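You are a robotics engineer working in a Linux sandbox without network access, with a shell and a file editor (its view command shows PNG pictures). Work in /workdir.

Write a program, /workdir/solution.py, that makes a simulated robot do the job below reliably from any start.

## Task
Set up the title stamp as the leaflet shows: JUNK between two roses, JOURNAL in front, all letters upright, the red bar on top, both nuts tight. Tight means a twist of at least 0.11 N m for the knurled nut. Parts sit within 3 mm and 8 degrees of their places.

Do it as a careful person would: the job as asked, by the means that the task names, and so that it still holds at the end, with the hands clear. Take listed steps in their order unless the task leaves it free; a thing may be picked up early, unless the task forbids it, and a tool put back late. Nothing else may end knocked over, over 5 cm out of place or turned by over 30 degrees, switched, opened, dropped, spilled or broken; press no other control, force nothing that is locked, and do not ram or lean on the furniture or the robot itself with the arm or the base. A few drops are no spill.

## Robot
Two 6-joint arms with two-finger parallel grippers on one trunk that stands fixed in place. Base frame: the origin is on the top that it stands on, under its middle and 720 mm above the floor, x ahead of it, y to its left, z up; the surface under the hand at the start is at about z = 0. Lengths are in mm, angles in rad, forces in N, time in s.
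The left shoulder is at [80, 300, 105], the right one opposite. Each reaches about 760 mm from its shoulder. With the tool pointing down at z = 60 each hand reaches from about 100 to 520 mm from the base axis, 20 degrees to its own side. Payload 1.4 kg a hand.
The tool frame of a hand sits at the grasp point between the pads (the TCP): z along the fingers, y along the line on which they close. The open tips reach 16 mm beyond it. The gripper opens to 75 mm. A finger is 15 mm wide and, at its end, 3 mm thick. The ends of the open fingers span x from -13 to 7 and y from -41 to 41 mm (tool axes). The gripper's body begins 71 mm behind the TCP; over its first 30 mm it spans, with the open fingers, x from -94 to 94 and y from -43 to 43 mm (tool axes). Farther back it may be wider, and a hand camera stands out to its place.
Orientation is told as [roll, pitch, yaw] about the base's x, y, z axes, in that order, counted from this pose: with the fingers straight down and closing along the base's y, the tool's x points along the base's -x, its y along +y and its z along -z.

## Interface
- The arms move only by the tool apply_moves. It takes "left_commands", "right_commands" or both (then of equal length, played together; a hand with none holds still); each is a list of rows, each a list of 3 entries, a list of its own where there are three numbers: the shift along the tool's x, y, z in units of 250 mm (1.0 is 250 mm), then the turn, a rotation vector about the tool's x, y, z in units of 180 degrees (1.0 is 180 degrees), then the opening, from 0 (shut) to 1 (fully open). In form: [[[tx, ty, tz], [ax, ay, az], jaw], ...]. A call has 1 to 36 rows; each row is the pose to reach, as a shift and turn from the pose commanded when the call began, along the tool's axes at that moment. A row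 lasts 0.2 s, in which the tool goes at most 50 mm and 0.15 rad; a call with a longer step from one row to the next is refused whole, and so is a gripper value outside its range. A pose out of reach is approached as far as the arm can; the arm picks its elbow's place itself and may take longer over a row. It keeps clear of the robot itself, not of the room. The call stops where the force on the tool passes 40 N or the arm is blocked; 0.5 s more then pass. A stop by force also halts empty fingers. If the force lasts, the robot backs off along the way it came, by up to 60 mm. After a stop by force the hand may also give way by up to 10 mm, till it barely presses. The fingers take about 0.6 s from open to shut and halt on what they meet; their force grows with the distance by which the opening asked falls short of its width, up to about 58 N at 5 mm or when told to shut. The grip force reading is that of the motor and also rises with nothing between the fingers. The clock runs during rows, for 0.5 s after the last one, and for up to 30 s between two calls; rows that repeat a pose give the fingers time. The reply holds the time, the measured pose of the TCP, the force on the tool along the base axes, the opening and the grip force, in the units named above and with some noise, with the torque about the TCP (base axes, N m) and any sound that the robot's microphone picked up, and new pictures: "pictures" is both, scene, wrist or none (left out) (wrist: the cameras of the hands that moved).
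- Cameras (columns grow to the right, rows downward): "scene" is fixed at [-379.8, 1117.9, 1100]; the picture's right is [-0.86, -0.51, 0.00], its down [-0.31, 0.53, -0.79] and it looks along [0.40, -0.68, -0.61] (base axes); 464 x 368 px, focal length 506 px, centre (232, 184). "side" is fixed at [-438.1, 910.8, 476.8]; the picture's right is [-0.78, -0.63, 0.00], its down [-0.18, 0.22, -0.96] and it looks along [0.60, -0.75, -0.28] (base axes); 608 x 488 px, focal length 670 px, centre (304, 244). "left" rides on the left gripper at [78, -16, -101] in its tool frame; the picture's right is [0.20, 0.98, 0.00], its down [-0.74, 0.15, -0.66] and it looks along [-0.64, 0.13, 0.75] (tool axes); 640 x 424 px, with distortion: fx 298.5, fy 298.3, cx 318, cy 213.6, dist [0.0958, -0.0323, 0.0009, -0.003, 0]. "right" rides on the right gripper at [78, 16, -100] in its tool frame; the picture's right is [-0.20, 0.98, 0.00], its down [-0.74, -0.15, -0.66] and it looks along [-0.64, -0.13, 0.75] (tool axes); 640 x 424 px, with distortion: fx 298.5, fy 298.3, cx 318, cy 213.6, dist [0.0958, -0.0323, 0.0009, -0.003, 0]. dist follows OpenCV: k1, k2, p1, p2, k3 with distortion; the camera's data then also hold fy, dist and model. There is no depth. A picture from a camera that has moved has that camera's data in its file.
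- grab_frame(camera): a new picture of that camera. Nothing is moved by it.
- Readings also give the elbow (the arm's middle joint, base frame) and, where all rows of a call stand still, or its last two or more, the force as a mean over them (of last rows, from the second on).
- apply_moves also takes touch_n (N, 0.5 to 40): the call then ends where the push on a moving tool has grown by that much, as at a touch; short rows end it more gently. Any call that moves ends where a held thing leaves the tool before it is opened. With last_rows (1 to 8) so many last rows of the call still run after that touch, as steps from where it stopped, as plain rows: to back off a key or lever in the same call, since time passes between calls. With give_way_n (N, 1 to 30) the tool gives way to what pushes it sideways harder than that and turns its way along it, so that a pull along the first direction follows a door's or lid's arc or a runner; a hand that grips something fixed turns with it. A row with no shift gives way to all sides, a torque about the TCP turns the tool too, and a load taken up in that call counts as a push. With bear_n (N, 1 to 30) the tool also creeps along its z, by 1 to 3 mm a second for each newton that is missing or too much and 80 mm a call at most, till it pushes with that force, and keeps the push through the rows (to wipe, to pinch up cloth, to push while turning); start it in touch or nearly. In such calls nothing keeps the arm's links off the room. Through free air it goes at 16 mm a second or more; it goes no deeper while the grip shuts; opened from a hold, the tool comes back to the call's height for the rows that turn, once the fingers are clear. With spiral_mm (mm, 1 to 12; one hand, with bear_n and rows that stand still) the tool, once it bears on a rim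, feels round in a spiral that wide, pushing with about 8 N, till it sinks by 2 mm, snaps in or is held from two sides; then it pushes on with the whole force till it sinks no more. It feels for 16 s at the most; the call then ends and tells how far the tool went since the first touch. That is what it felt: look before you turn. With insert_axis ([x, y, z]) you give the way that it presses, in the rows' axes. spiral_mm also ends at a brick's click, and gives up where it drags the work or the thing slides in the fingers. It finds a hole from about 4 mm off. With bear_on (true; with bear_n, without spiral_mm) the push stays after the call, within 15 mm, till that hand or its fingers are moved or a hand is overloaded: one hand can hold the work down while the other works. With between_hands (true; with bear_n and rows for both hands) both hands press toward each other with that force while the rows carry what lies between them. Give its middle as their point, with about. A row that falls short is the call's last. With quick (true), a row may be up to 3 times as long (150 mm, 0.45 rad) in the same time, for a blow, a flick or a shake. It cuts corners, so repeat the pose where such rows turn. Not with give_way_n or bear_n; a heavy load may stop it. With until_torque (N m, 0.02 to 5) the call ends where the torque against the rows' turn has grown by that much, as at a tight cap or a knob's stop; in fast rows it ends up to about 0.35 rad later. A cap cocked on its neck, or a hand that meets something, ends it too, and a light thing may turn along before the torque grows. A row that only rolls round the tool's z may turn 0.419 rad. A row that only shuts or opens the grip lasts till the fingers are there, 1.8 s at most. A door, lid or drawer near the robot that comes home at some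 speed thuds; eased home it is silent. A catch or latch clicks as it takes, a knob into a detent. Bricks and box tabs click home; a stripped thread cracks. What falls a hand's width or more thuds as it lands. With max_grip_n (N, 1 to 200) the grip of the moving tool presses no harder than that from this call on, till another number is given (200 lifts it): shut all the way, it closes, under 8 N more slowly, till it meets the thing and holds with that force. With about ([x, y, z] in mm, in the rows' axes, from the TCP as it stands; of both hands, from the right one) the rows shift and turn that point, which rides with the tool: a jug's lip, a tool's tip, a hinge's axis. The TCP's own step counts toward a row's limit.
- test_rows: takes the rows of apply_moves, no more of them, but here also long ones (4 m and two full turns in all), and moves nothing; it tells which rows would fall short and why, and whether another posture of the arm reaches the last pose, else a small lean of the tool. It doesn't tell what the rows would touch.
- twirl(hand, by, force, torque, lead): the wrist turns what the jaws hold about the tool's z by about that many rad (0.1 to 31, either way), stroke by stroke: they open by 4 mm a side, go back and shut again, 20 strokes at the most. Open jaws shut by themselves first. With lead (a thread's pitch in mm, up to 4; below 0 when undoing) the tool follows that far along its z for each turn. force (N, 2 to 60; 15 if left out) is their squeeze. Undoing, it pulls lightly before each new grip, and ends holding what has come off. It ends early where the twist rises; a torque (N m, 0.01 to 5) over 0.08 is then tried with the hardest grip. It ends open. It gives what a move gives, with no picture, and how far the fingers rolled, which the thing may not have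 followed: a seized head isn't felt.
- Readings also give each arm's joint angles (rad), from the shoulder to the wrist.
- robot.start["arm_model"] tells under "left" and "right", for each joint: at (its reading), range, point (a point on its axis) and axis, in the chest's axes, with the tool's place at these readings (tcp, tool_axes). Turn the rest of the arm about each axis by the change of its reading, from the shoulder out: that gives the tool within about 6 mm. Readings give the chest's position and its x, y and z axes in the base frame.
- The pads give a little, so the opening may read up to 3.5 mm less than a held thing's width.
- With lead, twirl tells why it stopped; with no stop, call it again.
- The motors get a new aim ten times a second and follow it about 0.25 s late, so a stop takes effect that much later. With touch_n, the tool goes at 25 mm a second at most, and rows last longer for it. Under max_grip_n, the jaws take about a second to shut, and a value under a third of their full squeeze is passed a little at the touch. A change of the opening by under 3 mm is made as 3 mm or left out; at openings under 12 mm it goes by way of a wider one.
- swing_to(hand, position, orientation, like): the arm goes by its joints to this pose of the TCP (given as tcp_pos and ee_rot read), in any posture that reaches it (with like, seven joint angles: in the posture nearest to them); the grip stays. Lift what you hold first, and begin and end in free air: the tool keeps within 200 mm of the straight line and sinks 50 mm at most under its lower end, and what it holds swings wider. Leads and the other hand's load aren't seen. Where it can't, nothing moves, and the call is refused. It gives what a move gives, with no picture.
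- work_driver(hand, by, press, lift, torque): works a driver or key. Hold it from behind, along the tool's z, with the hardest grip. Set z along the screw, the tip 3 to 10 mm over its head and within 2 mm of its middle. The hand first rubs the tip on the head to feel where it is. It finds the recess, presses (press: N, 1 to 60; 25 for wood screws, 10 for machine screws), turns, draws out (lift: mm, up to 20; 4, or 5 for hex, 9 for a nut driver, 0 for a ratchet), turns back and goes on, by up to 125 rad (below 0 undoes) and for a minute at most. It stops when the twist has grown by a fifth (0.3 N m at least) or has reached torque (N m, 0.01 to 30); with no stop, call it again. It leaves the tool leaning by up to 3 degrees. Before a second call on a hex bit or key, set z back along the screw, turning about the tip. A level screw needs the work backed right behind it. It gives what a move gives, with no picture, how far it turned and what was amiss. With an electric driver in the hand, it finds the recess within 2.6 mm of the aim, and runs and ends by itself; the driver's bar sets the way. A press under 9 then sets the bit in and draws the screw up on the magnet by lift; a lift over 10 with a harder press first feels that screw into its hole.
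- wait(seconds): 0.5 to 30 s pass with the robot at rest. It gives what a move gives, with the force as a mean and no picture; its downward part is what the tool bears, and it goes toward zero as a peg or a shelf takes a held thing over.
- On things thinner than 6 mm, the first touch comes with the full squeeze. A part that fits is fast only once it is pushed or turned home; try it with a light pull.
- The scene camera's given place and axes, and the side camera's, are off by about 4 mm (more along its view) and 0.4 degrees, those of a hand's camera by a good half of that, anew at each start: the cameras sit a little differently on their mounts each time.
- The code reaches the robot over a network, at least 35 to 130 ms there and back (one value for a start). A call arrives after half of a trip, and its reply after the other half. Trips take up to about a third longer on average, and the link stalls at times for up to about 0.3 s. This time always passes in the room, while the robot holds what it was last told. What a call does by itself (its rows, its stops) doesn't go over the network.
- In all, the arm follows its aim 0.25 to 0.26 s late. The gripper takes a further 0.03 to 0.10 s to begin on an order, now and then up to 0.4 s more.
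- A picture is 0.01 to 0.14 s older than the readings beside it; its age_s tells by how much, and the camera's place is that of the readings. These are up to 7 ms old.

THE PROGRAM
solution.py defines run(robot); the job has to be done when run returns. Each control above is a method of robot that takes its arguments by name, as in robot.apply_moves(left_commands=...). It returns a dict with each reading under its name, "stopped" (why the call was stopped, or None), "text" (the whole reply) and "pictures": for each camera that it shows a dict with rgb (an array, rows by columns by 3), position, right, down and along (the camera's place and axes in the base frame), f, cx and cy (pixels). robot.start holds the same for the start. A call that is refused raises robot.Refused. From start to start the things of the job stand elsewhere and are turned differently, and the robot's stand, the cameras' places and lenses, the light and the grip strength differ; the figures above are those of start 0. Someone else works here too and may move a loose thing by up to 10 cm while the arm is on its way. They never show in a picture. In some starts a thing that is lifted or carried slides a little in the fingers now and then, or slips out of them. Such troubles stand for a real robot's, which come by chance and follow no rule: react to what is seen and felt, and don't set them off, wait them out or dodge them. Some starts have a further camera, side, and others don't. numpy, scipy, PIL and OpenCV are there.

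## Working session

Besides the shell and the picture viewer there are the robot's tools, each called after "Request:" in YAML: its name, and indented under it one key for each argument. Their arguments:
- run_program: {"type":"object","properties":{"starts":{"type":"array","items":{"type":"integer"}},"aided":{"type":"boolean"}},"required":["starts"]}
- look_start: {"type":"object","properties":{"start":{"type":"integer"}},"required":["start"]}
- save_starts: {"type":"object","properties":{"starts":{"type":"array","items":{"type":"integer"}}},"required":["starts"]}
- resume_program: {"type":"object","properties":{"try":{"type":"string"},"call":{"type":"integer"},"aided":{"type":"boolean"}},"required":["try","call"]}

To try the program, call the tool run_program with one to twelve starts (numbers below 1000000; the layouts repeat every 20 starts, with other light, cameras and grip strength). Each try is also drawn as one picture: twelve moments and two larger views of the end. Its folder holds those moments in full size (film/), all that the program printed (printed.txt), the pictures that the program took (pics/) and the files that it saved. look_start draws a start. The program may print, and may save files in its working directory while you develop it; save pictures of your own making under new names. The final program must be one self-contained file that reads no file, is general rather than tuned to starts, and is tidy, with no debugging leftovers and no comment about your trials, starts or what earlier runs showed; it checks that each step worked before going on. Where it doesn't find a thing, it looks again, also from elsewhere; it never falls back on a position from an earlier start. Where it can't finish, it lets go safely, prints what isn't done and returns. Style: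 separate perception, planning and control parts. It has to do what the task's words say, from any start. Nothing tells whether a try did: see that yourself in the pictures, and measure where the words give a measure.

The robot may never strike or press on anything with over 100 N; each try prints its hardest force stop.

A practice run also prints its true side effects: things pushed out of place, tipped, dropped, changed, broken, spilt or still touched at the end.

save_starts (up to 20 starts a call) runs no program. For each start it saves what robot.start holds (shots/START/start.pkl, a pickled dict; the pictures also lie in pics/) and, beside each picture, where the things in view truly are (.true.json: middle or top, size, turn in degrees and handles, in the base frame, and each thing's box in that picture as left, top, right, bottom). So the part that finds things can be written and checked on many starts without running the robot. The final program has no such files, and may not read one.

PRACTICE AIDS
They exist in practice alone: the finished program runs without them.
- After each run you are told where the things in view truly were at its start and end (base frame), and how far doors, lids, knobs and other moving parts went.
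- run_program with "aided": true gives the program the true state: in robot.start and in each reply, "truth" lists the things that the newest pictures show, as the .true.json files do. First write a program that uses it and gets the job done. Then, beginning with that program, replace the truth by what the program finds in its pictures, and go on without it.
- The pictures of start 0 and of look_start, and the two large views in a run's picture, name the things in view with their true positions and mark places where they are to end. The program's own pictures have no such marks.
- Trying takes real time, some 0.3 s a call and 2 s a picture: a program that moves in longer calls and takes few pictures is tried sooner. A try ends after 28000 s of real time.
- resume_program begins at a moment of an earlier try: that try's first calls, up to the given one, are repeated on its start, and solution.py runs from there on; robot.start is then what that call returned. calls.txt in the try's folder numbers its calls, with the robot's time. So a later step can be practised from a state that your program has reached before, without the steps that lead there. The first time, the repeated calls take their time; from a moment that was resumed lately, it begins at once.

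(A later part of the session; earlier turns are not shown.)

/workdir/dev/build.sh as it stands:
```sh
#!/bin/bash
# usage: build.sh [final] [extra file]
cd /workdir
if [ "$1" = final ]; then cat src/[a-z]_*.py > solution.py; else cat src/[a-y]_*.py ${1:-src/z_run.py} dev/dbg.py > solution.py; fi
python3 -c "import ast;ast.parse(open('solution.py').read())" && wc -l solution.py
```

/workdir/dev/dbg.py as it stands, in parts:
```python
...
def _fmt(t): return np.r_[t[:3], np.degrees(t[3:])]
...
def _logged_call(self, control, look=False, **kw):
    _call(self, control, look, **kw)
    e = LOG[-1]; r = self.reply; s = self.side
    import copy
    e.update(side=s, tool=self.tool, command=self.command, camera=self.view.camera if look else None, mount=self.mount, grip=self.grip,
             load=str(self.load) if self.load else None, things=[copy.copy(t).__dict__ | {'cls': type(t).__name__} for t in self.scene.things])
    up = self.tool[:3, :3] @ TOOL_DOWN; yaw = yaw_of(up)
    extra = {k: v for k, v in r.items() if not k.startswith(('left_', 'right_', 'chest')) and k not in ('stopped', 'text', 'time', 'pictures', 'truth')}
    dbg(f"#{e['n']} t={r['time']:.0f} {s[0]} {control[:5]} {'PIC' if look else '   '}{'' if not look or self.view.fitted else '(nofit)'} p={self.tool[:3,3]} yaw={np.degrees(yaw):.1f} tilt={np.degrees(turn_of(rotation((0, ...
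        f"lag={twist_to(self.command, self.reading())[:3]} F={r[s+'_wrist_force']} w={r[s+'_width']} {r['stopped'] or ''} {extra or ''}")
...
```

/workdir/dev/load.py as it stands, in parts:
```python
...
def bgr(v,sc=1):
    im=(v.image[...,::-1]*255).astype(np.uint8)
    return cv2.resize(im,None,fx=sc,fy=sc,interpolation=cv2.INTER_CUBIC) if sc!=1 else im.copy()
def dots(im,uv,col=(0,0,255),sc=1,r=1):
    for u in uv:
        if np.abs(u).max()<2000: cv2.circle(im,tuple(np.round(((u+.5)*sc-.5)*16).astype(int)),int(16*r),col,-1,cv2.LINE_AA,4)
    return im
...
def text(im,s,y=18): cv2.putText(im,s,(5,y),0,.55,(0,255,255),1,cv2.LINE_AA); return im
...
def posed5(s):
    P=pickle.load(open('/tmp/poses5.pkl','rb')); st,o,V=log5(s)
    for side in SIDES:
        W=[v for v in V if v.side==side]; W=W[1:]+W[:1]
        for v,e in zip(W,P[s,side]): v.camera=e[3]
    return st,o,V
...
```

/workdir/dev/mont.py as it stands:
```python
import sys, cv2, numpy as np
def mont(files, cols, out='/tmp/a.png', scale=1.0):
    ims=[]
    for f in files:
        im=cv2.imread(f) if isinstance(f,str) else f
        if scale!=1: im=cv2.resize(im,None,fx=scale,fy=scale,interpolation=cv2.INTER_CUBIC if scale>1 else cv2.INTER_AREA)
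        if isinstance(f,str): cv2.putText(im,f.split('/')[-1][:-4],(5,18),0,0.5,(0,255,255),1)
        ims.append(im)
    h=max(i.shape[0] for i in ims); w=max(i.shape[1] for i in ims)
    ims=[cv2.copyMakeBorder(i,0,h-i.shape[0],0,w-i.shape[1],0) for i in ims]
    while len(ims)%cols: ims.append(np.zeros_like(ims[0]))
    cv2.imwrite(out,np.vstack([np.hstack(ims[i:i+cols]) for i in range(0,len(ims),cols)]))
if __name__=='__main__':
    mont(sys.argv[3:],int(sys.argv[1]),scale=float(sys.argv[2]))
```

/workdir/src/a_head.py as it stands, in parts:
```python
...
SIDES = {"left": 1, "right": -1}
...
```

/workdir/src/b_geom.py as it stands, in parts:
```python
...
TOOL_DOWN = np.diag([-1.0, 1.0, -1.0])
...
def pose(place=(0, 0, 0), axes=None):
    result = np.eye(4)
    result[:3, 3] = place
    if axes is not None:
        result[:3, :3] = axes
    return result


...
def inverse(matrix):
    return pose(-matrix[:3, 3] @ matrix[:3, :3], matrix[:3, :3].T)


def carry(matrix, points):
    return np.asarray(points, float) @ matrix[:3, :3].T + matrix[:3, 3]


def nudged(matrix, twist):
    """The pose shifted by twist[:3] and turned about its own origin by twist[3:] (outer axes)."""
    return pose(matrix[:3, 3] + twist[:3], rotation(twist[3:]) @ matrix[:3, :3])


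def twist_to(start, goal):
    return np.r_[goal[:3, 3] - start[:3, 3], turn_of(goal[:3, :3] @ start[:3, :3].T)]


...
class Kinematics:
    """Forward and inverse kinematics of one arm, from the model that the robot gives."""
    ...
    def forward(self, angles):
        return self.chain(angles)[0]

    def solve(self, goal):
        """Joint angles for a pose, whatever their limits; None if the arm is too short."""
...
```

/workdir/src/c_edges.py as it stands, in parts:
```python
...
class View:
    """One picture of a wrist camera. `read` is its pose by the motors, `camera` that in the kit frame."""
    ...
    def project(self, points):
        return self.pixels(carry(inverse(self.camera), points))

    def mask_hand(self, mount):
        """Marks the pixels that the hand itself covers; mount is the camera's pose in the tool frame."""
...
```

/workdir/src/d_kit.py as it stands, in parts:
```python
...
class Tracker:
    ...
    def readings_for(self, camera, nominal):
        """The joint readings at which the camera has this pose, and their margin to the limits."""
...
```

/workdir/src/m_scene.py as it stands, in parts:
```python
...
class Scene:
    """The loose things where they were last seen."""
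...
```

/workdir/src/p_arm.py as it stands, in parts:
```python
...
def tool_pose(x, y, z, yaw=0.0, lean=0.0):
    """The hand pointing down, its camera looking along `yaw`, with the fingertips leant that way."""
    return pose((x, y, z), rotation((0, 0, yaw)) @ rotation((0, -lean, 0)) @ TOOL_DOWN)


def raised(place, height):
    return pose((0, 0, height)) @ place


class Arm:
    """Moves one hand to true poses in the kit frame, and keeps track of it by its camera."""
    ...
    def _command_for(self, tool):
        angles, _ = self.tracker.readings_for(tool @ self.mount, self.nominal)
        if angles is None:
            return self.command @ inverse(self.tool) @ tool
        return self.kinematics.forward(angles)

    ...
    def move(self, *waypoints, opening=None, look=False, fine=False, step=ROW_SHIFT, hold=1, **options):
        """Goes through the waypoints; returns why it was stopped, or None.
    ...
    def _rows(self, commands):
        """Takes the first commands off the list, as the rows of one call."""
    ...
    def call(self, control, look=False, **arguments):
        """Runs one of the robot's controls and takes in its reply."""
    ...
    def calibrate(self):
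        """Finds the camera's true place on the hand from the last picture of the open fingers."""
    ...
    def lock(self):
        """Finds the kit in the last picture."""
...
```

Request:
run_program:
  starts: [0]
  aided: true

```text
start 0: the program ran to its end; ended at 61 s after 38 calls; force stops 0; side effects: none; picture: runs/006_start0/film.png
truly, at the start (base frame, mm): rose stamp middle [310.0, 325.0, 27.0], turned -90.0 degrees; letter j stamp middle [250.0, 325.0, 27.0], turned -90.0 degrees; letter u stamp middle [250.0, -265.0, 27.0], turned 0.0 degrees; letter n stamp middle [250.0, 225.0, 27.0], turned 0.0 degrees; letter k stamp middle [310.0, -265.0, 27.0], turned -90.0 degrees; rose stamp middle [250.0, -165.0, 27.0], turned -180.0 degrees; letter j stamp middle [250.0, -215.0, 27.0], turned -90.0 degrees; letter o stamp middle [250.0, 275.0, 27.0], turned -90.0 degrees; letter u stamp middle [310.0, 175.0, 27.0], turned -180.0 degrees; letter r stamp middle [310.0, -115.0, 27.0], turned -90.0 degrees; letter n stamp middle [310.0, 275.0, 27.0], turned 0.0 degrees; letter a stamp middle [250.0, 175.0, 27.0], turned -90.0 degrees; letter l stamp middle [310.0, -165.0, 27.0], turned -90.0 degrees; pressure bar middle [385.0, 30.0, 31.0], turned -90.0 degrees; knurled nut middle [380.0, 186.0, 12.0], turned -90.0 degrees; knurled nut middle [380.0, -126.0, 12.0], turned -90.0 degrees
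truly, at the end (base frame, mm): rose stamp middle [296.0, 77.0, 27.0], turned -90.0 degrees; letter j stamp middle [298.0, 25.0, 37.0], turned 91.0 degrees; letter u stamp middle [250.0, -265.0, 27.0], turned 0.0 degrees; letter n stamp middle [250.0, 225.0, 27.0], turned 0.0 degrees; letter k stamp middle [310.0, -265.0, 27.0], turned -90.0 degrees; rose stamp middle [250.0, -165.0, 27.0], turned 180.0 degrees; letter j stamp middle [250.0, -215.0, 27.0], turned -90.0 degrees; letter o stamp middle [250.0, 275.0, 27.0], turned -90.0 degrees; letter u stamp middle [310.0, 175.0, 27.0], turned 180.0 degrees; letter r stamp middle [310.0, -115.0, 27.0], turned -90.0 degrees; letter n stamp middle [297.0, -16.0, 29.0], turned -89.0 degrees; letter a stamp middle [250.0, 175.0, 27.0], turned -90.0 degrees; letter l stamp middle [310.0, -165.0, 27.0], turned -90.0 degrees; pressure bar middle [385.0, 30.0, 31.0], turned -90.0 degrees; knurled nut middle [380.0, 186.0, 12.0], turned -90.0 degrees; knurled nut middle [380.0, -126.0, 12.0], turned -90.0 degrees
```

```bash
cd /workdir; cat runs/006_start0/dbg.txt | cut -c1-210; cat >> dev/load.py <<'E'
def loadrun(d):
    D=pickle.load(open(f'/workdir/runs/{d}/log.pkl','rb')); L={e['n']:e for e in D['log']}
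    T=D['start'].get('truth')
    if T: k=[t for t in T if t['name']=='letter k stamp']; D['o']=np.array(k[0]['centre'])-[35,-295,27] if k else None
    return D,L
def viewof(e):
    s=e['side']; p=dict(e['r']['pictures'][s]); p['rgb']=cv2.imdecode(p['rgb'],1)
    v=View(p,s,e['r']); v.camera=e['camera']; v.mask_hand(e['mount']); v.fitted=True; v.mount=e['mount']; return v
E
cat > /tmp/t9.py <<'E'
exec(open('/workdir/dev/load.py').read())
D,L=loadrun(sys.argv[1]); ims=[]
for n in map(int,sys.argv[2:]):
    ims.append(text(bgr(viewof(L[n]))[:300],str(n)))
mont(ims,3)
E
```

```text
cal True
#1 t=2 l apply PIC(nofit) p=[269.4  108.98 150.16] yaw=-17.5 tilt=[-0.08 -0.08] lag=[-0.54 -0.74 -0.12] F=[-1.8, 2.2, -1.6] w=0.0  {"left joints allow a turn about the tool's z of": [2.618, -1.745]}
lock True
#2 t=4 l apply PIC p=[ 17.94 236.77 137.24] yaw=0.4 tilt=[-0.09 -0.19] lag=[-1.46 -0.2   1.5 ] F=[3.1, 0.1, 1.5] w=0.0  {"left joints allow a turn about the tool's z of": [2.269, -1.92]}
[('O', array([-25.07, 244.94]), 0), ('N', array([ 35.07, 244.87]), 89), ('J', array([-25.08, 295.24]), 1), ('U', array([ 35.08, 144.79]), -90), ('E', array([ 35.  , 194.87]), 0), ('*', array([ 35.22, 295.09]), 
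#3 t=9 l apply PIC p=[ 31.07 289.84  75.78] yaw=-90.0 tilt=[0.41 0.02] lag=[-0.25 -2.21  1.62] F=[-0.3, 0.1, 1.1] w=30.0  {"left joints allow a turn about the tool's z of": [0.524, -3.84]}
label * 0.9277976751327515 0.4910237193107605 [ 35.07 294.54] err [ 4.    7.2  -1.78 -0.02  0.41  0.01]
#4 t=10 l apply PIC p=[ 36.17 298.67  52.41] yaw=-90.3 tilt=[-0.2  -0.08] lag=[ 0.39 -0.45  2.04] F=[-0.4, -1.1, 0.1] w=30.0  {"left joints allow a turn about the tool's z of": [0.524, -3.84]}
err [-1.1  -1.63 -0.41  0.08 -0.2   0.25]
#5 t=12 l apply PIC p=[ 35.97 298.81  50.86] yaw=-90.2 tilt=[-0.48 -0.02] lag=[ 0.19 -0.65  0.94] F=[-2.3, -0.2, 1.0] w=13.3  {"left joints allow a turn about the tool's z of": [0.524, -3.84]}
#6 t=13 l apply PIC p=[ 35.49 298.62 101.1 ] yaw=-90.3 tilt=[-0.37  0.05] lag=[ 0.23  0.59 -2.08] F=[-1.0, 0.2, -0.6] w=13.3  {"left joints allow a turn about the tool's z of": [0.524, -3.84]}
#7 t=16 l apply PIC p=[19.29 50.01 78.48] yaw=-90.5 tilt=[ 0.05 -0.1 ] lag=[-0.75  1.03  0.81] F=[-0.2, -0.4, 1.4] w=13.3  {"left joints allow a turn about the tool's z of": [1.222, -2.967]}
err [ 1.71 -0.01 -4.48  0.1   0.05  0.46]
#8 t=17 l apply PIC p=[21.06 50.19 73.84] yaw=-90.2 tilt=[-0.36  0.33] lag=[-0.54  1.06  0.98] F=[-1.3, 1.2, -0.9] w=13.3  {"left joints allow a turn about the tool's z of": [1.222, -2.967]}
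err [-0.06 -0.19 -2.84 -0.33 -0.36  0.21]
#9 t=18 l apply PIC p=[21.83 49.5  70.42] yaw=-90.0 tilt=[-0.02  0.1 ] lag=[-0.19  0.37  0.69] F=[0.8, -0.7, 0.3] w=13.3  {"left joints allow a turn about the tool's z of": [1.222, -2.967]}
err [-0.83  0.5   0.58 -0.1  -0.02 -0.03]
#10 t=19 l apply PIC p=[21.47 49.77 70.23] yaw=-89.8 tilt=[-0.05  0.13] lag=[-0.16 -0.33 -0.17] F=[2.1, -0.2, -0.8] w=13.3  {"left joints allow a turn about the tool's z of": [1.222, -2.967]}
err [-0.47  0.23  0.77 -0.13 -0.05 -0.19]
#11 t=20 l apply PIC p=[21.43 49.77 70.24] yaw=-89.8 tilt=[-0.04  0.14] lag=[ 0.31 -0.57 -0.93] F=[1.2, -1.8, 0.1] w=13.3  {"left joints allow a turn about the tool's z of": [1.222, -2.967]}
err [-0.43  0.23  0.76 -0.14 -0.04 -0.19]
#12 t=21 l apply PIC p=[20.67 50.84 57.77] yaw=-89.8 tilt=[ 0.28 -0.19] lag=[0.46 0.57 2.46] F=[-0.4, -0.2, 1.1] w=13.3  {"left joints allow a turn about the tool's z of": [1.222, -2.967]}
err [ 0.33 -0.84 -3.77  0.19  0.28 -0.2 ]
#13 t=22 l apply PIC p=[20.71 50.72 56.86] yaw=-89.8 tilt=[ 0.23 -0.07] lag=[0.36 0.27 1.36] F=[-0.8, 0.5, 0.3] w=20.4  {"left joints allow a turn about the tool's z of": [1.222, -2.967]}
#14 t=24 l apply PIC p=[20.64 50.89 98.04] yaw=-89.8 tilt=[ 0.15 -0.  ] lag=[ 0.14  0.94 -1.82] F=[-0.7, -0.7, -1.1] w=20.4  {"left joints allow a turn about the tool's z of": [1.222, -2.967]}
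#15 t=26 l apply PIC p=[-26.98 298.19  73.41] yaw=-88.9 tilt=[0.09 0.14] lag=[-0.75  0.84 -0.63] F=[0.5, 0.2, 0.4] w=30.2  {"left joints allow a turn about the tool's z of": [0.524, -3.84]}
label J 0.9392013549804688 0.26140541955828667 [-25.08 294.79] err [ 1.9  -0.9   0.59 -0.14  0.09 -1.15]
#16 t=28 l apply PIC p=[-23.75 297.22  53.33] yaw=-90.0 tilt=[-0.12 -0.16] lag=[0.53 1.05 0.71] F=[0.1, 0.0, 0.8] w=30.2  {"left joints allow a turn about the tool's z of": [0.524, -3.84]}
err [-1.33  0.07 -1.33  0.16 -0.12  0.02]
#17 t=29 l apply PIC p=[-23.91 296.92  52.35] yaw=-90.1 tilt=[-0.14 -0.34] lag=[ 0.23  0.55 -0.09] F=[-1.1, 0.6, 0.3] w=13.3  {"left joints allow a turn about the tool's z of": [0.524, -3.84]}
#18 t=30 l apply PIC p=[-24.94 296.22 103.68] yaw=-90.2 tilt=[-0.17 -0.27] lag=[-0.07  0.35 -0.65] F=[0.8, -0.2, -2.1] w=13.3  {"left joints allow a turn about the tool's z of": [0.524, -3.84]}
#19 t=33 l apply PIC p=[20.13 29.15 79.49] yaw=-90.3 tilt=[0.41 0.24] lag=[-0.52 -2.06  1.19] F=[0.4, -0.5, 1.2] w=13.3  {"left joints allow a turn about the tool's z of": [1.396, -2.793]}
err [ 0.87  1.85 -5.49 -0.23  0.41  0.31]
#20 t=34 l apply PIC p=[19.35 30.4  73.5 ] yaw=-90.2 tilt=[0.24 0.16] lag=[-1.33 -1.73  0.89] F=[1.6, 0.2, 0.6] w=13.3  {"left joints allow a turn about the tool's z of": [1.396, -2.793]}
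err [ 1.65  0.6  -2.5  -0.16  0.24  0.17]
#21 t=35 l apply PIC p=[21.37 32.15 70.77] yaw=-89.5 tilt=[-0.32  0.04] lag=[-0.94 -0.48  0.48] F=[-2.4, 1.7, -0.3] w=13.3  {"left joints allow a turn about the tool's z of": [1.222, -2.967]}
err [-0.37 -1.15  0.23 -0.04 -0.32 -0.52]
#22 t=36 l apply PIC p=[21.71 31.61 70.15] yaw=-89.6 tilt=[-0.15 -0.11] lag=[-0.41 -0.35  0.18] F=[-0.6, 0.2, -0.2] w=13.3  {"left joints allow a turn about the tool's z of": [1.222, -2.967]}
err [-0.71 -0.61  0.85  0.11 -0.15 -0.35]
#23 t=37 l apply PIC p=[22.4  31.2  71.21] yaw=-90.0 tilt=[-0.09 -0.19] lag=[-0.22 -0.86  0.23] F=[-0.2, 0.5, -1.0] w=13.3  {"left joints allow a turn about the tool's z of": [1.222, -2.967]}
err [-1.4  -0.2  -0.21  0.19 -0.09  0.04]
#24 t=38 l apply PIC p=[21.48 31.7  67.91] yaw=-90.3 tilt=[ 0.23 -0.01] lag=[ 1.56  0.94 13.94] F=[-1.6, 2.0, -0.3] w=13.3 stopped in row 1 (left hand): the force on the tool changed by as much as was asked; th
err [ -0.48  -0.7  -13.91   0.01   0.23   0.32]
#25 t=40 l apply PIC p=[21.87 30.4  67.59] yaw=-90.6 tilt=[ 0.11 -0.15] lag=[ 0.3 -1.5 -0.3] F=[-1.1, 2.5, 0.3] w=20.4  {"left joints allow a turn about the tool's z of": [1.222, -2.967]}
#26 t=41 l apply PIC p=[ 21.66  31.01 111.42] yaw=-90.6 tilt=[-0.2   0.16] lag=[ 0.48 -0.53 -1.26] F=[0.0, -0.4, -1.2] w=20.4  {"left joints allow a turn about the tool's z of": [1.222, -2.967]}
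#27 t=45 l apply PIC p=[ 34.14 243.71  75.01] yaw=-1.1 tilt=[-0.2   0.04] lag=[ 0.66 -0.66  0.23] F=[-0.1, 0.5, 0.9] w=30.2  {"left joints allow a turn about the tool's z of": [2.269, -2.094]}
label N 0.9555276036262512 0.1797502413392067 [ 35.07 244.87] err [-1.57  1.16 -1.01  0.2  -0.05  1.09]
#28 t=46 l apply PIC p=[ 32.09 244.74  50.63] yaw=-0.2 tilt=[-0.18  0.06] lag=[-0.07 -0.28 -0.95] F=[-0.6, -0.2, 1.0] w=30.2  {"left joints allow a turn about the tool's z of": [2.269, -2.094]}
err [ 0.48  0.14  1.37  0.18 -0.06  0.16]
#29 t=48 l apply PIC p=[ 32.29 244.89  49.61] yaw=0.1 tilt=[-0.14  0.11] lag=[ 0.23 -0.98 -1.65] F=[-0.2, -0.9, 0.3] w=13.3  {"left joints allow a turn about the tool's z of": [2.269, -2.094]}
#30 t=49 l apply PIC p=[ 34.04 244.5   97.85] yaw=0.1 tilt=[-0.08  0.17] lag=[ 1.98 -1.14 -3.4 ] F=[0.2, 0.1, -1.4] w=13.3  {"left joints allow a turn about the tool's z of": [2.269, -2.094]}
#31 t=53 l apply PIC p=[20.22 -5.95 79.55] yaw=-90.2 tilt=[-0.36 -0.21] lag=[-0.2   0.86  0.54] F=[0.5, -0.2, 1.4] w=13.3  {"left joints allow a turn about the tool's z of": [1.396, -2.793]}
err [ 0.78 -1.05 -5.55  0.21 -0.36  0.2 ]
#32 t=54 l apply PIC p=[ 19.93 -14.42  73.61] yaw=-90.5 tilt=[ 0.06 -1.57] lag=[-0.28 -4.78  0.19] F=[-0.6, -1.4, 2.5] w=13.3  {"left joints allow a turn about the tool's z of": [1.396, -2.793]}
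err [ 1.07  7.42 -2.61  1.57  0.05  0.54]
#33 t=55 l apply PIC p=[ 20.51 -15.85  69.93] yaw=-90.1 tilt=[-0.12 -1.99] lag=[ -0.8  -12.44  -1.21] F=[-2.3, -2.3, 2.7] w=13.3  {"left joints allow a turn about the tool's z of": [1.396, -2.793]}
err [ 0.49  8.85  1.07  1.99 -0.12  0.09]
#34 t=56 l apply PIC p=[ 20.91 -15.9   68.69] yaw=-89.7 tilt=[-0.06 -2.15] lag=[ -0.77 -21.26  -3.64] F=[-1.0, -6.7, 4.3] w=13.3  {"left joints allow a turn about the tool's z of": [1.396, -2.793]}
err [ 0.09  8.9   2.31  2.15 -0.06 -0.31]
#35 t=57 l apply PIC p=[ 21.6  -13.86  68.53] yaw=-89.8 tilt=[ 0.16 -1.62] lag=[  0.25 -27.24  -6.04] F=[-2.1, -5.7, 4.4] w=13.3  {"left joints allow a turn about the tool's z of": [1.396, -2.793]}
err [-0.6   6.86  2.47  1.62  0.16 -0.19]
#36 t=58 l apply PIC p=[ 21.68 -15.54  66.1 ] yaw=-89.7 tilt=[ 0.06 -2.45] lag=[  0.56 -38.02   5.93] F=[-1.9, 1.7, 0.5] w=13.3 stopped in row 1 (left hand): the force on the tool changed by as much as was aske
err [ -0.68   8.54 -12.1    2.45   0.07  -0.29]
#37 t=60 l apply PIC p=[ 22.03 -12.65  66.66] yaw=-89.7 tilt=[ 0.35 -1.62] lag=[0.6 2.5 0.3] F=[-1.6, 0.2, 0.2] w=20.4  {"left joints allow a turn about the tool's z of": [1.396, -2.793]}
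#38 t=61 l apply PIC p=[ 21.02 -11.28 108.55] yaw=-89.7 tilt=[-0.02 -1.01] lag=[-0.56  3.62 -2.39] F=[0.0, 0.6, -2.4] w=20.4  {"left joints allow a turn about the tool's z of": [1.396, -2.793]}
```

```bash
cd /workdir; sed -i "s/if not k.startswith(('left_', 'right_', 'chest'))/if not k.startswith(('left_', 'right_', 'chest')) and 'joints allow' not in k/" dev/dbg.py; cat > /tmp/t10.py <<'E'
exec(open('/workdir/dev/load.py').read())
D,L=loadrun('006_start0'); o=np.array([275,30,0])
for n in list(range(4,15))+list(range(16,27)):
    e=L[n]; T=[t for t in e['r'].get('truth',[]) if 'stamp' in t['name']]
    t=min(T,key=lambda t:np.linalg.norm(t['centre']-o-e['tool'][:3,3]+[0,0,25]))
    c=t['centre']-o
    print(n,t['name'],c,t['yaw'],t['tilt'],t.get('foot_top_z'),'in tool',carry(inverse(e['tool']),c))
print(L[24]['r']['text'][:600])
ims=[text(bgr(viewof(L[n]),2)[100:480,400:900],str(n)) for n in (3,5,6,11,12,14,18,23,24)]
mont(ims,3)
E
python3 /tmp/t10.py
```

```text
4 rose stamp [ 35. 295.  27.] -90.0 0 [6.0, 48.0] in tool [-3.64 -1.06 25.42]
5 rose stamp [ 36. 295.  27.] -90.0 0 [6.0, 48.0] in tool [-3.8   0.25 23.86]
6 rose stamp [ 35. 295.  77.] -90.0 0 [56.0, 98.0] in tool [-3.65 -0.32 24.09]
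7 rose stamp [19. 46. 55.] -90.0 1 [34.0, 76.0] in tool [-3.97 -0.28 23.49]
8 rose stamp [21. 47. 50.] -90.0 1 [29.0, 71.0] in tool [-3.33  0.11 23.82]
9 rose stamp [22. 46. 47.] -90.0 1 [26.0, 68.0] in tool [-3.54  0.18 23.42]
10 rose stamp [21. 46. 47.] -90.0 1 [26.0, 68.0] in tool [-3.82 -0.46 23.22]
11 rose stamp [21. 46. 47.] -90.0 1 [26.0, 68.0] in tool [-3.82 -0.43 23.23]
12 rose stamp [21. 47. 34.] -90.0 1 [13.0, 55.0] in tool [-3.76  0.19 23.79]
13 rose stamp [21. 47. 27.] -90.0 0 [6.0, 48.0] in tool [-3.68  0.17 29.87]
14 rose stamp [21. 47. 27.] -90.0 0 [6.0, 48.0] in tool [-3.89  0.16 71.04]
16 letter j stamp [-25. 295.  27.] -90.0 0 [6.0, 48.0] in tool [-2.15 -1.19 26.34]
17 letter j stamp [-24. 295.  27.] -90.0 1 [6.0, 48.0] in tool [-1.77 -0.03 25.36]
18 letter j stamp [-25. 294.  78.] -90.0 1 [57.0, 99.0] in tool [-2.09  0.02 25.69]
19 letter j stamp [20. 28. 55.] -90.0 6 [33.0, 76.0] in tool [-1.25 -0.3  24.48]
20 letter j stamp [19. 30. 49.] -90.0 6 [27.0, 70.0] in tool [-0.47 -0.45 24.49]
21 letter j stamp [21. 31. 46.] -90.0 6 [24.0, 68.0] in tool [-1.17 -0.24 24.77]
22 letter j stamp [21. 31. 45.] -90.0 5 [24.0, 67.0] in tool [-0.56 -0.65 25.15]
23 letter j stamp [22. 30. 46.] -90.0 5 [25.0, 68.0] in tool [-1.11 -0.37 25.21]
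24 letter j stamp [21. 31. 43.] -90.0 6 [22.0, 65.0] in tool [-0.69 -0.58 24.91]
25 rose stamp [21. 47. 27.] -90.0 0 [6.0, 48.0] in tool [16.7  -1.11 40.54]
26 letter j stamp [21. 12. 29.] -32.0 90 [22.0, 36.0] in tool [-19.24  -0.19  82.36]
time: 38.5
left_tcp_pos: [298.9, 66.5, 68.5]
left_ee_rot: [-0.014, 0.019, -1.569]
left_wrist_force: [-1.6, 2.0, -0.3]
left_torque: [0.02, 0.0, 0.01]
left_width: 13.3
left_grasp_force: 23.8
left_joint angles: [0.862, 0.401, 0.0, 1.571, 1.194, 1.573, -0.707]
left_elbow: [139.9, 207.0, 347.9]
right_tcp_pos: [397.8, -297.7, 131.5]
right_ee_rot: [0.006, 0.0, -0.005]
right_wrist_force: [0.4, 0.3, 0.0]
right_torque: [-0.01, -0.02, -0.02]
right_width: 75.0
right_grasp_force: 0.1
right_joint angles: [0.003, 0.435, 0.0, 1.269, 1.44, 1.566, 0.009]
right_elbow: [191.1, -300.1, 345.2]
left joints allow a t
```

View /tmp/a.png

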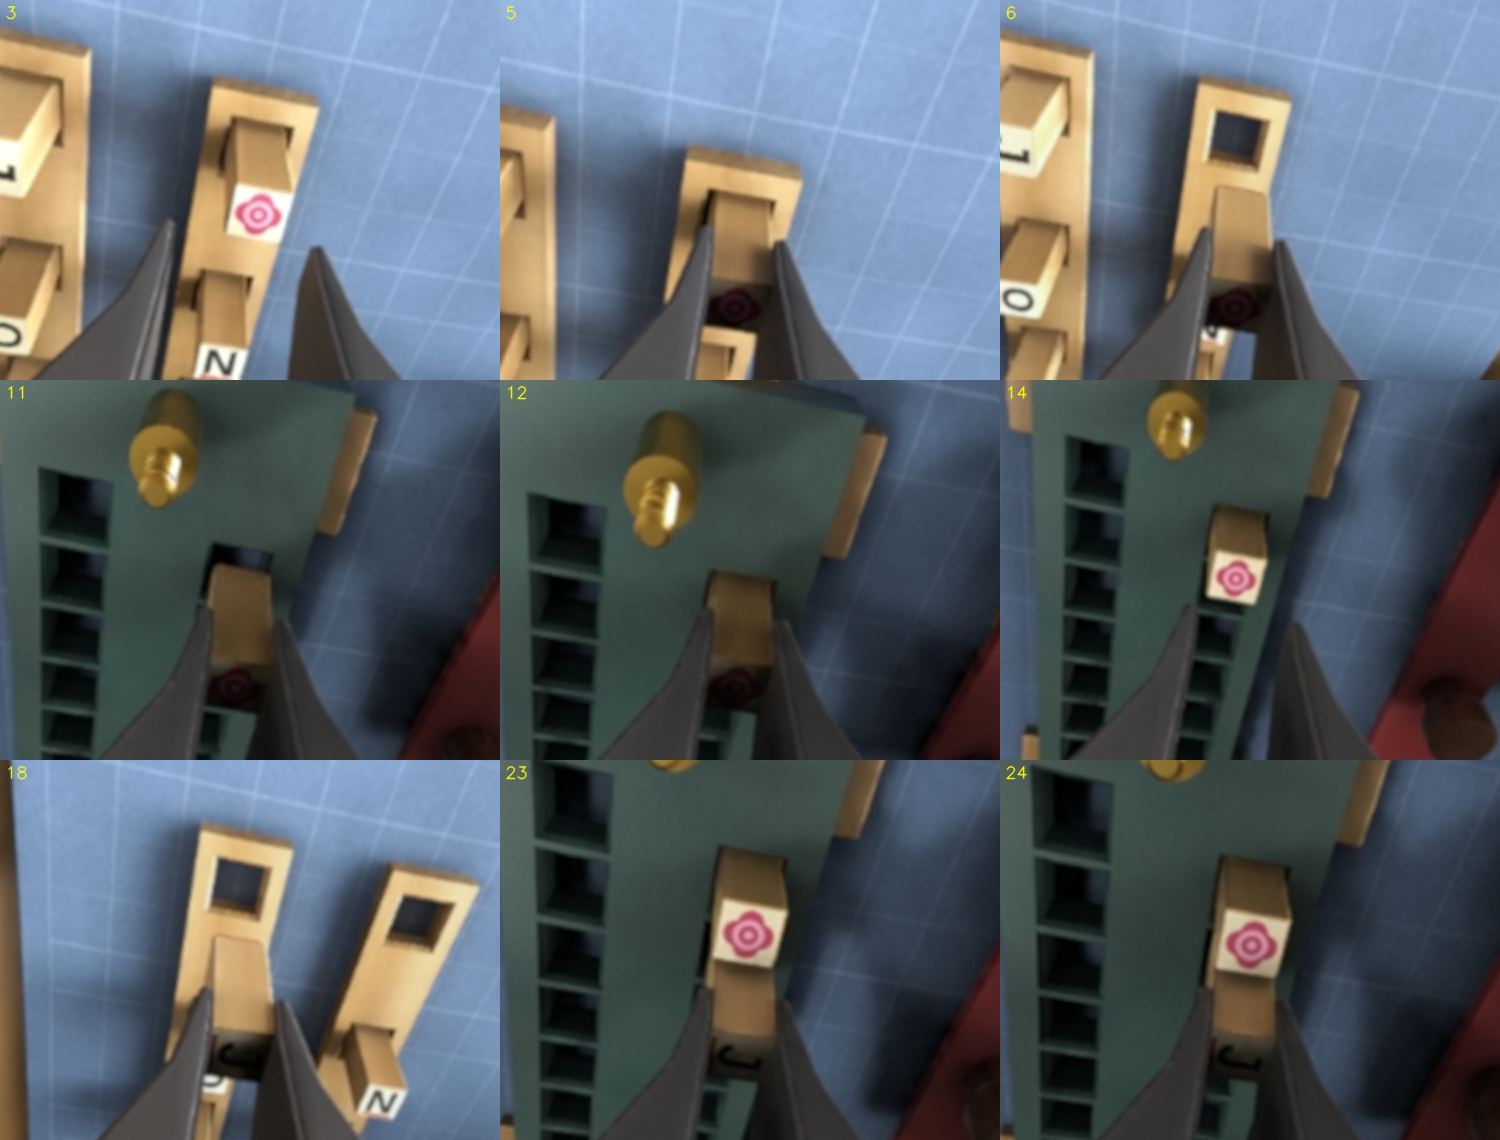

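```bash
cd /workdir; cat > /tmp/t11.py <<'E'
exec(open('/workdir/dev/load.py').read())
D,L=loadrun('006_start0'); k=Kinematics(D['start'],'left'); K=pose((275,30,0))
nom=inverse(pose(D['start']['left_tcp_pos'],Rotation.from_euler('xyz',D['start']['left_ee_rot']).as_matrix()@TOOL_DOWN))@View(D['start']['pictures']['left'],'left',D['start']).read
pq=None
for n in range(3,32):
    e=L[n]; v=viewof(e); qc=k.solve(e['command']); qr=k.solve(v.read@inverse(nom)); qt=k.solve(K@e['tool'])
    if pq is not None: print(n,'dq',np.degrees(qr-pq).round(1),' cmd-read',np.degrees(qc-qr),' true-read',np.degrees(qt-qr))
    pq=qr
E
python3 /tmp/t11.py
```

```text
4 dq [-2.1  2.8  2.7 -5.  -0.1 -2.3]  cmd-read [-0.2   0.16  0.4  -0.6   0.13 -0.22]  true-read [-0.01 -1.47  0.96 -1.1  -0.43 -0.32]
5 dq [ 0.1  0.3  0.1 -0.1  0.  -0. ]  cmd-read [-0.28 -0.1   0.27 -0.49  0.09 -0.2 ]  true-read [-0.09 -1.4   0.89 -1.1  -0.42 -0.29]
6 dq [-0.  -2.6 -9.2 11.6  0.  -0. ]  cmd-read [ 0.    0.16 -0.58  0.54 -0.02  0.04]  true-read [ 0.02 -1.36  0.82 -1.05 -0.35 -0.16]
7 dq [ 44.2  21.9 -20.3  -2.2  -0.4  44.2]  cmd-read [-0.09  0.5  -0.42  0.21  0.17  0.14]  true-read [ 0.73 -0.96  1.11 -1.61 -0.07  0.34]
8 dq [-0.3  0.9 -0.2 -0.2 -0.   0. ]  cmd-read [-0.06  0.13  0.04 -0.36  0.22  0.37]  true-read [ 0.72 -0.92  1.12 -1.66 -0.07  0.31]
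9 dq [ 0.1 -0.1  0.8 -1.2  0.1  0.3]  cmd-read [-0.12 -0.1   0.23 -0.36  0.16  0.35]  true-read [ 0.64 -0.85  1.05 -1.61 -0.08  0.3 ]
10 dq [ 0.1 -0.1  0.   0.1  0.   0.1]  cmd-read [-0.22 -0.36  0.49 -0.49  0.09  0.19]  true-read [ 0.52 -0.84  1.13 -1.71 -0.1   0.31]
11 dq [ 0.  0.  0. -0. -0. -0.]  cmd-read [-0.2  -0.64  0.64 -0.49  0.04  0.03]  true-read [ 0.53 -0.84  1.11 -1.68 -0.08  0.33]
12 dq [-0.1 -0.2  3.2 -3.4 -0.  -0. ]  cmd-read [-0.07  0.01  0.54 -0.76  0.01 -0.1 ]  true-read [ 0.61 -0.84  0.97 -1.6  -0.02  0.35]
13 dq [-0.   0.2 -0.1 -0.   0.  -0. ]  cmd-read [-0.05 -0.19  0.63 -0.74 -0.01 -0.08]  true-read [ 0.66 -0.86  1.05 -1.62 -0.    0.4 ]
14 dq [-0.  -1.4 -7.6  9.  -0.  -0. ]  cmd-read [-0.03 -0.25 -0.13  0.05 -0.   -0.07]  true-read [ 0.7  -0.74  0.94 -1.55 -0.    0.39]
15 dq [-42.5 -34.4  41.3  -6.5   0.4 -41.8]  cmd-read [-0.16  0.22 -0.25 -0.01 -0.25 -0.23]  true-read [-0.05 -1.71  0.84 -0.84 -0.38 -0.11]
16 dq [-0.1  1.8  3.4 -5.1 -0.2 -1.1]  cmd-read [ 0.08 -0.11  0.22 -0.25 -0.15 -0.2 ]  true-read [ 0.03 -1.73  0.78 -0.74 -0.45 -0.26]
17 dq [ 0.2 -0.1  0.2 -0.1 -0.1 -0. ]  cmd-read [-0.15 -0.04  0.01 -0.12 -0.04 -0.17]  true-read [-0.27 -1.64  0.76 -0.81 -0.52 -0.36]
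18 dq [  0.1  -2.3 -10.2  12.5   0.    0.1]  cmd-read [-0.27  0.2  -0.28  0.07 -0.1  -0.26]  true-read [-0.12 -1.51  0.68 -0.83 -0.47 -0.27]
19 dq [ 45.   39.1 -36.1  -3.4   0.3  45. ]  cmd-read [-0.59 -0.16  0.5  -0.27 -0.31 -0.39]  true-read [ 0.48 -0.95  1.25 -1.74  0.01  0.14]
20 dq [-0.3 -0.   1.3 -1.2 -0.2 -0.1]  cmd-read [-0.77 -0.06  0.26 -0.18 -0.59 -0.54]  true-read [ 0.68 -1.03  1.4  -1.9   0.01  0.2 ]
21 dq [-0.7  0.4  0.1 -0.3 -0.5 -0. ]  cmd-read [-0.51 -0.14  0.28 -0.31 -0.4  -0.75]  true-read [ 0.63 -0.99  1.31 -1.82 -0.02  0.19]
22 dq [ 0.  -0.1  0.2 -0.3  0.  -0.2]  cmd-read [-0.26 -0.19  0.28 -0.26 -0.2  -0.81]  true-read [ 0.63 -0.96  1.37 -1.89 -0.01  0.22]
23 dq [ 0.2  0.  -0.3  0.2  0.  -0.4]  cmd-read [-0.23 -0.29  0.48 -0.34 -0.06 -0.49]  true-read [ 0.39 -0.98  1.38 -1.94 -0.06  0.24]
24 dq [ 0.  -0.1  1.1 -1.   0.3  0. ]  cmd-read [ 0.03  0.48  2.49 -2.98 -0.18 -0.23]  true-read [ 0.62 -1.03  1.33 -1.86 -0.    0.16]
25 dq [ 0.1  0.2 -0.3  0.1 -0.2 -0.2]  cmd-read [-0.28 -0.22  0.31 -0.09  0.09 -0.04]  true-read [ 0.59 -0.98  1.35 -1.91 -0.02  0.15]
26 dq [-0.2 -0.6 -9.2 10.1 -0.  -0.1]  cmd-read [-0.14 -0.49  0.4  -0.21  0.09  0.04]  true-read [ 0.71 -0.95  1.36 -1.8  -0.06  0.21]
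27 dq [-44.4 -14.9  27.9 -12.7  -0.1  44.8]  cmd-read [-0.1  -0.26  0.39 -0.31  0.11  0.33]  true-read [ 0.2  -1.61  1.35 -1.59 -0.11 -0.06]
28 dq [-0.4  0.9  4.8 -5.6 -0.   0.6]  cmd-read [ 0.05 -0.23 -0.04  0.03  0.31  0.57]  true-read [ 0.3  -1.56  1.25 -1.56 -0.09 -0.03]
29 dq [ 0.1  0.1 -0.1 -0.1  0.1  0.2]  cmd-read [-0.04 -0.37  0.03  0.08  0.25  0.35]  true-read [ 0.15 -1.55  1.4  -1.69 -0.12 -0.02]
30 dq [ 0.2 -1.8 -9.3 11.2 -0.   0. ]  cmd-read [-0.18 -0.54 -0.15  0.59 -0.   -0.06]  true-read [ 0.08 -1.56  1.48 -1.78 -0.06  0.01]
31 dq [ 48.3  22.5 -26.    3.   -0.3 -41.9]  cmd-read [ 0.03  0.14  0.03 -0.28  0.39  0.13]  true-read [ 0.42 -0.97  1.51 -1.98 -0.05  0.21]
```

```bash
cd /workdir; cat > /tmp/exp2.py <<'E'
def run(robot):
    scene = Scene(); A = {s: Arm(robot, s, scene) for s in SIDES}
    a = A['left']; a.calibrate()
    a.move(tool_pose(270, 110, 150, -0.3), opening=0, look=True); a.lock()
    a.move(tool_pose(20, 236, 135), look=True)
    rng = np.random.default_rng(1)
    def pat(goal, shape, D):
        lag = twist_to(a._command_for(a.tool), a.command)
        q, _ = a.tracker.readings_for(goal @ a.mount, a.nominal)
        cmds = [nudged(a.kinematics.forward(q + s * np.radians(D)), lag) for s in shape]
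        a.call('apply_moves', True, left_commands=a._rows(cmds))
    D = np.array([0.9, -0.7, -0.9, 1.3, 1.0, 1.3])
    for base in (tool_pose(21, 20, 75, -np.pi/2), tool_pose(-21, 50, 75, -np.pi/2)):
        a.move(raised(base, 30), base, look=True)
        for name, shape, d in (('none', [0, 0], D), ('side', [1, 1, .6, .3, .1, 0, 0], D), ('dither', [1, 1, -.8, -.8, .55, .55, -.35, -.35, .2, .2, -.1, 0, 0], D)):
            E = []
            for i in range(8):
                goal = pose(rng.uniform(-1, 1, 3)) @ base
                pat(goal, shape, d); E.append(_fmt(twist_to(a.tool, goal)))
            E = np.array(E); print(name, 'rms', np.sqrt((E[1:] ** 2).mean(0)))
E
dev/build.sh /tmp/exp2.py
```

```text
1005 solution.py
```

Request:
run_program:
  starts: [0,22]

```text
start 0: the program ran to its end; ended at 111 s after 52 calls; force stops 0; side effects: none; picture: runs/007_start0/film.png
truly, at the start (base frame, mm): rose stamp middle [310.0, 325.0, 27.0], turned -90.0 degrees; letter j stamp middle [250.0, 325.0, 27.0], turned -90.0 degrees; letter u stamp middle [250.0, -265.0, 27.0], turned 0.0 degrees; letter n stamp middle [250.0, 225.0, 27.0], turned 0.0 degrees; letter k stamp middle [310.0, -265.0, 27.0], turned -90.0 degrees; rose stamp middle [250.0, -165.0, 27.0], turned -180.0 degrees; letter j stamp middle [250.0, -215.0, 27.0], turned -90.0 degrees; letter o stamp middle [250.0, 275.0, 27.0], turned -90.0 degrees; letter u stamp middle [310.0, 175.0, 27.0], turned -180.0 degrees; letter r stamp middle [310.0, -115.0, 27.0], turned -90.0 degrees; letter n stamp middle [310.0, 275.0, 27.0], turned 0.0 degrees; letter a stamp middle [250.0, 175.0, 27.0], turned -90.0 degrees; letter l stamp middle [310.0, -165.0, 27.0], turned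 -90.0 degrees; pressure bar middle [385.0, 30.0, 31.0], turned -90.0 degrees; knurled nut middle [380.0, 186.0, 12.0], turned -90.0 degrees; knurled nut middle [380.0, -126.0, 12.0], turned -90.0 degrees
truly, at the end (base frame, mm): rose stamp middle [310.0, 325.0, 27.0], turned -90.0 degrees; letter j stamp middle [250.0, 325.0, 27.0], turned -90.0 degrees; letter u stamp middle [250.0, -265.0, 27.0], turned 0.0 degrees; letter n stamp middle [250.0, 225.0, 27.0], turned 0.0 degrees; letter k stamp middle [310.0, -265.0, 27.0], turned -90.0 degrees; rose stamp middle [250.0, -165.0, 27.0], turned -180.0 degrees; letter j stamp middle [250.0, -215.0, 27.0], turned -90.0 degrees; letter o stamp middle [250.0, 275.0, 27.0], turned -90.0 degrees; letter u stamp middle [310.0, 175.0, 27.0], turned -180.0 degrees; letter r stamp middle [310.0, -115.0, 27.0], turned -90.0 degrees; letter n stamp middle [310.0, 275.0, 27.0], turned 0.0 degrees; letter a stamp middle [250.0, 175.0, 27.0], turned -90.0 degrees; letter l stamp middle [310.0, -165.0, 27.0], turned -90.0 degrees; pressure bar middle [385.0, 30.0, 31.0], turned -90.0 degrees; knurled nut middle [380.0, 186.0, 12.0], turned -90.0 degrees; knurled nut middle [380.0, -126.0, 12.0], turned -90.0 degrees
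none rms [0.71 1.04 0.92 0.12 0.16 0.15]
side rms [0.36 0.61 0.58 0.15 0.19 0.1 ]
dither rms [0.91 0.59 0.79 0.15 0.12 0.14]
none rms [0.64 0.33 0.89 0.17 0.2  0.09]
side rms [0.44 0.32 0.52 0.14 0.21 0.13]
dither rms [0.6  0.74 1.19 0.13 0.13 0.15]

start 22: the program ran to its end; ended at 114 s after 52 calls; force stops 0; side effects: none; picture: runs/007_start22/film.png
truly, at the start (base frame, mm): rose stamp middle [310.0, 275.0, 27.0], turned -90.0 degrees; letter j stamp middle [250.0, 275.0, 27.0], turned -90.0 degrees; letter u stamp middle [250.0, -315.0, 27.0], turned 0.0 degrees; letter n stamp middle [250.0, 175.0, 27.0], turned 0.0 degrees; letter k stamp middle [310.0, -315.0, 27.0], turned -90.0 degrees; rose stamp middle [250.0, -215.0, 27.0], turned -180.0 degrees; letter j stamp middle [250.0, -265.0, 27.0], turned -90.0 degrees; letter o stamp middle [250.0, 225.0, 27.0], turned -90.0 degrees; letter u stamp middle [310.0, 125.0, 27.0], turned -180.0 degrees; letter r stamp middle [310.0, -165.0, 27.0], turned -90.0 degrees; letter n stamp middle [310.0, 225.0, 27.0], turned 0.0 degrees; letter a stamp middle [250.0, 125.0, 27.0], turned -90.0 degrees; letter l stamp middle [310.0, -215.0, 27.0], turned -90.0 degrees; pressure bar middle [385.0, -20.0, 31.0], turned -90.0 degrees; knurled nut middle [372.0, 118.0, 12.0], turned -57.0 degrees; knurled nut middle [380.0, -176.0, 12.0], turned -90.0 degrees
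truly, at the end (base frame, mm): rose stamp middle [310.0, 275.0, 27.0], turned -90.0 degrees; letter j stamp middle [250.0, 275.0, 27.0], turned -90.0 degrees; letter u stamp middle [250.0, -315.0, 27.0], turned 0.0 degrees; letter n stamp middle [250.0, 175.0, 27.0], turned 0.0 degrees; letter k stamp middle [310.0, -315.0, 27.0], turned -90.0 degrees; rose stamp middle [250.0, -215.0, 27.0], turned -180.0 degrees; letter j stamp middle [250.0, -265.0, 27.0], turned -90.0 degrees; letter o stamp middle [250.0, 225.0, 27.0], turned -90.0 degrees; letter u stamp middle [310.0, 125.0, 27.0], turned -180.0 degrees; letter r stamp middle [310.0, -165.0, 27.0], turned -90.0 degrees; letter n stamp middle [310.0, 225.0, 27.0], turned 0.0 degrees; letter a stamp middle [250.0, 125.0, 27.0], turned -90.0 degrees; letter l stamp middle [310.0, -215.0, 27.0], turned -90.0 degrees; pressure bar middle [385.0, -20.0, 31.0], turned -90.0 degrees; knurled nut middle [372.0, 118.0, 12.0], turned -57.0 degrees; knurled nut middle [380.0, -176.0, 12.0], turned -90.0 degrees
none rms [0.74 0.5  1.35 0.19 0.13 0.09]
side rms [0.85 0.5  1.18 0.13 0.23 0.11]
dither rms [0.68 1.09 1.54 0.2  0.22 0.16]
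none rms [0.67 1.18 0.92 0.23 0.16 0.14]
side rms [0.62 0.6  0.54 0.09 0.16 0.09]
dither rms [0.83 0.87 0.62 0.12 0.22 0.17]
```

```bash
cd /workdir; cat > /tmp/t12.py <<'E'
exec(open('/workdir/dev/load.py').read())
st,o,V=posed5(0); print([t for t in st['truth'] if 'stamp' not in t['name']])
def circ(x,y,z,r,n=24):
    a=np.linspace(0,2*np.pi,n); return np.c_[x+r*np.cos(a),y+r*np.sin(a),np.full(n,z)]
def zoom(v,P,curves,half=36,sc=6):
    u=np.round(v.project(P)).astype(int); big=cv2.copyMakeBorder((v.image[...,::-1]**.7*255).astype(np.uint8),100,100,100,100,0)
    im=cv2.resize(big[u[1]+100-half:u[1]+100+half,u[0]+100-half:u[0]+100+half],None,fx=sc,fy=sc,interpolation=cv2.INTER_CUBIC)
    for c in curves: dots(im,v.project(c)-u+half,(0,255,0),sc,.9)
    return cv2.rotate(im,cv2.ROTATE_180)
ims=[]
W=[v for v in V if v.side=='left']
knob=[circ(110,0,48,11),circ(110,0,33,11)[6:18],circ(110,0,19,7)[6:18]]; nut=[circ(105,156,17,12),circ(105,156,17,3,10),circ(105,156,6,12)]
ims+=[zoom(W[5],[110,0,35],knob),zoom(W[1],[110,0,35],knob),zoom(W[5],[110,82,19],[circ(110,82,19,3.5,12),np.linspace((93,95,19),(127,95,19),9)]),zoom(W[4],[105,156,14],nut)]
ims+=[zoom(W[2],[105,156,14],nut),zoom(W[6],[105,156,14],nut)]
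D,L=loadrun('006_start0')
for n in (12,7): ims.append(zoom(viewof(L[n]),[0,82,52],[circ(0,82,48,6.5),circ(0,82,64.5,3,12),circ(0,82,48,3,12)]))
mont(ims,4)
E
python3 /tmp/t12.py
```

```text
[{'name': 'pressure bar', 'centre': [385.0, 30.0, 31.0], 'size': [190.0, 34.0, 34.0], 'yaw': -90.0, 'tilt': 0, 'foot_top_z': [14.0, 48.0]}, {'name': 'knurled nut', 'centre': [380.0, 186.0, 12.0], 'size': [24.0, 24.0, 11.0], 'yaw': -90.0, 'tilt': 0, 'foot_top_z': [6.0, 17.0]}, {'name': 'knurled nut', 'centre': [380.0, -126.0, 12.0], 'size': [24.0, 24.0, 11.0], 'yaw': -90.0, 'tilt': 0, 'foot_top_z': [6.0, 17.0]}]
```

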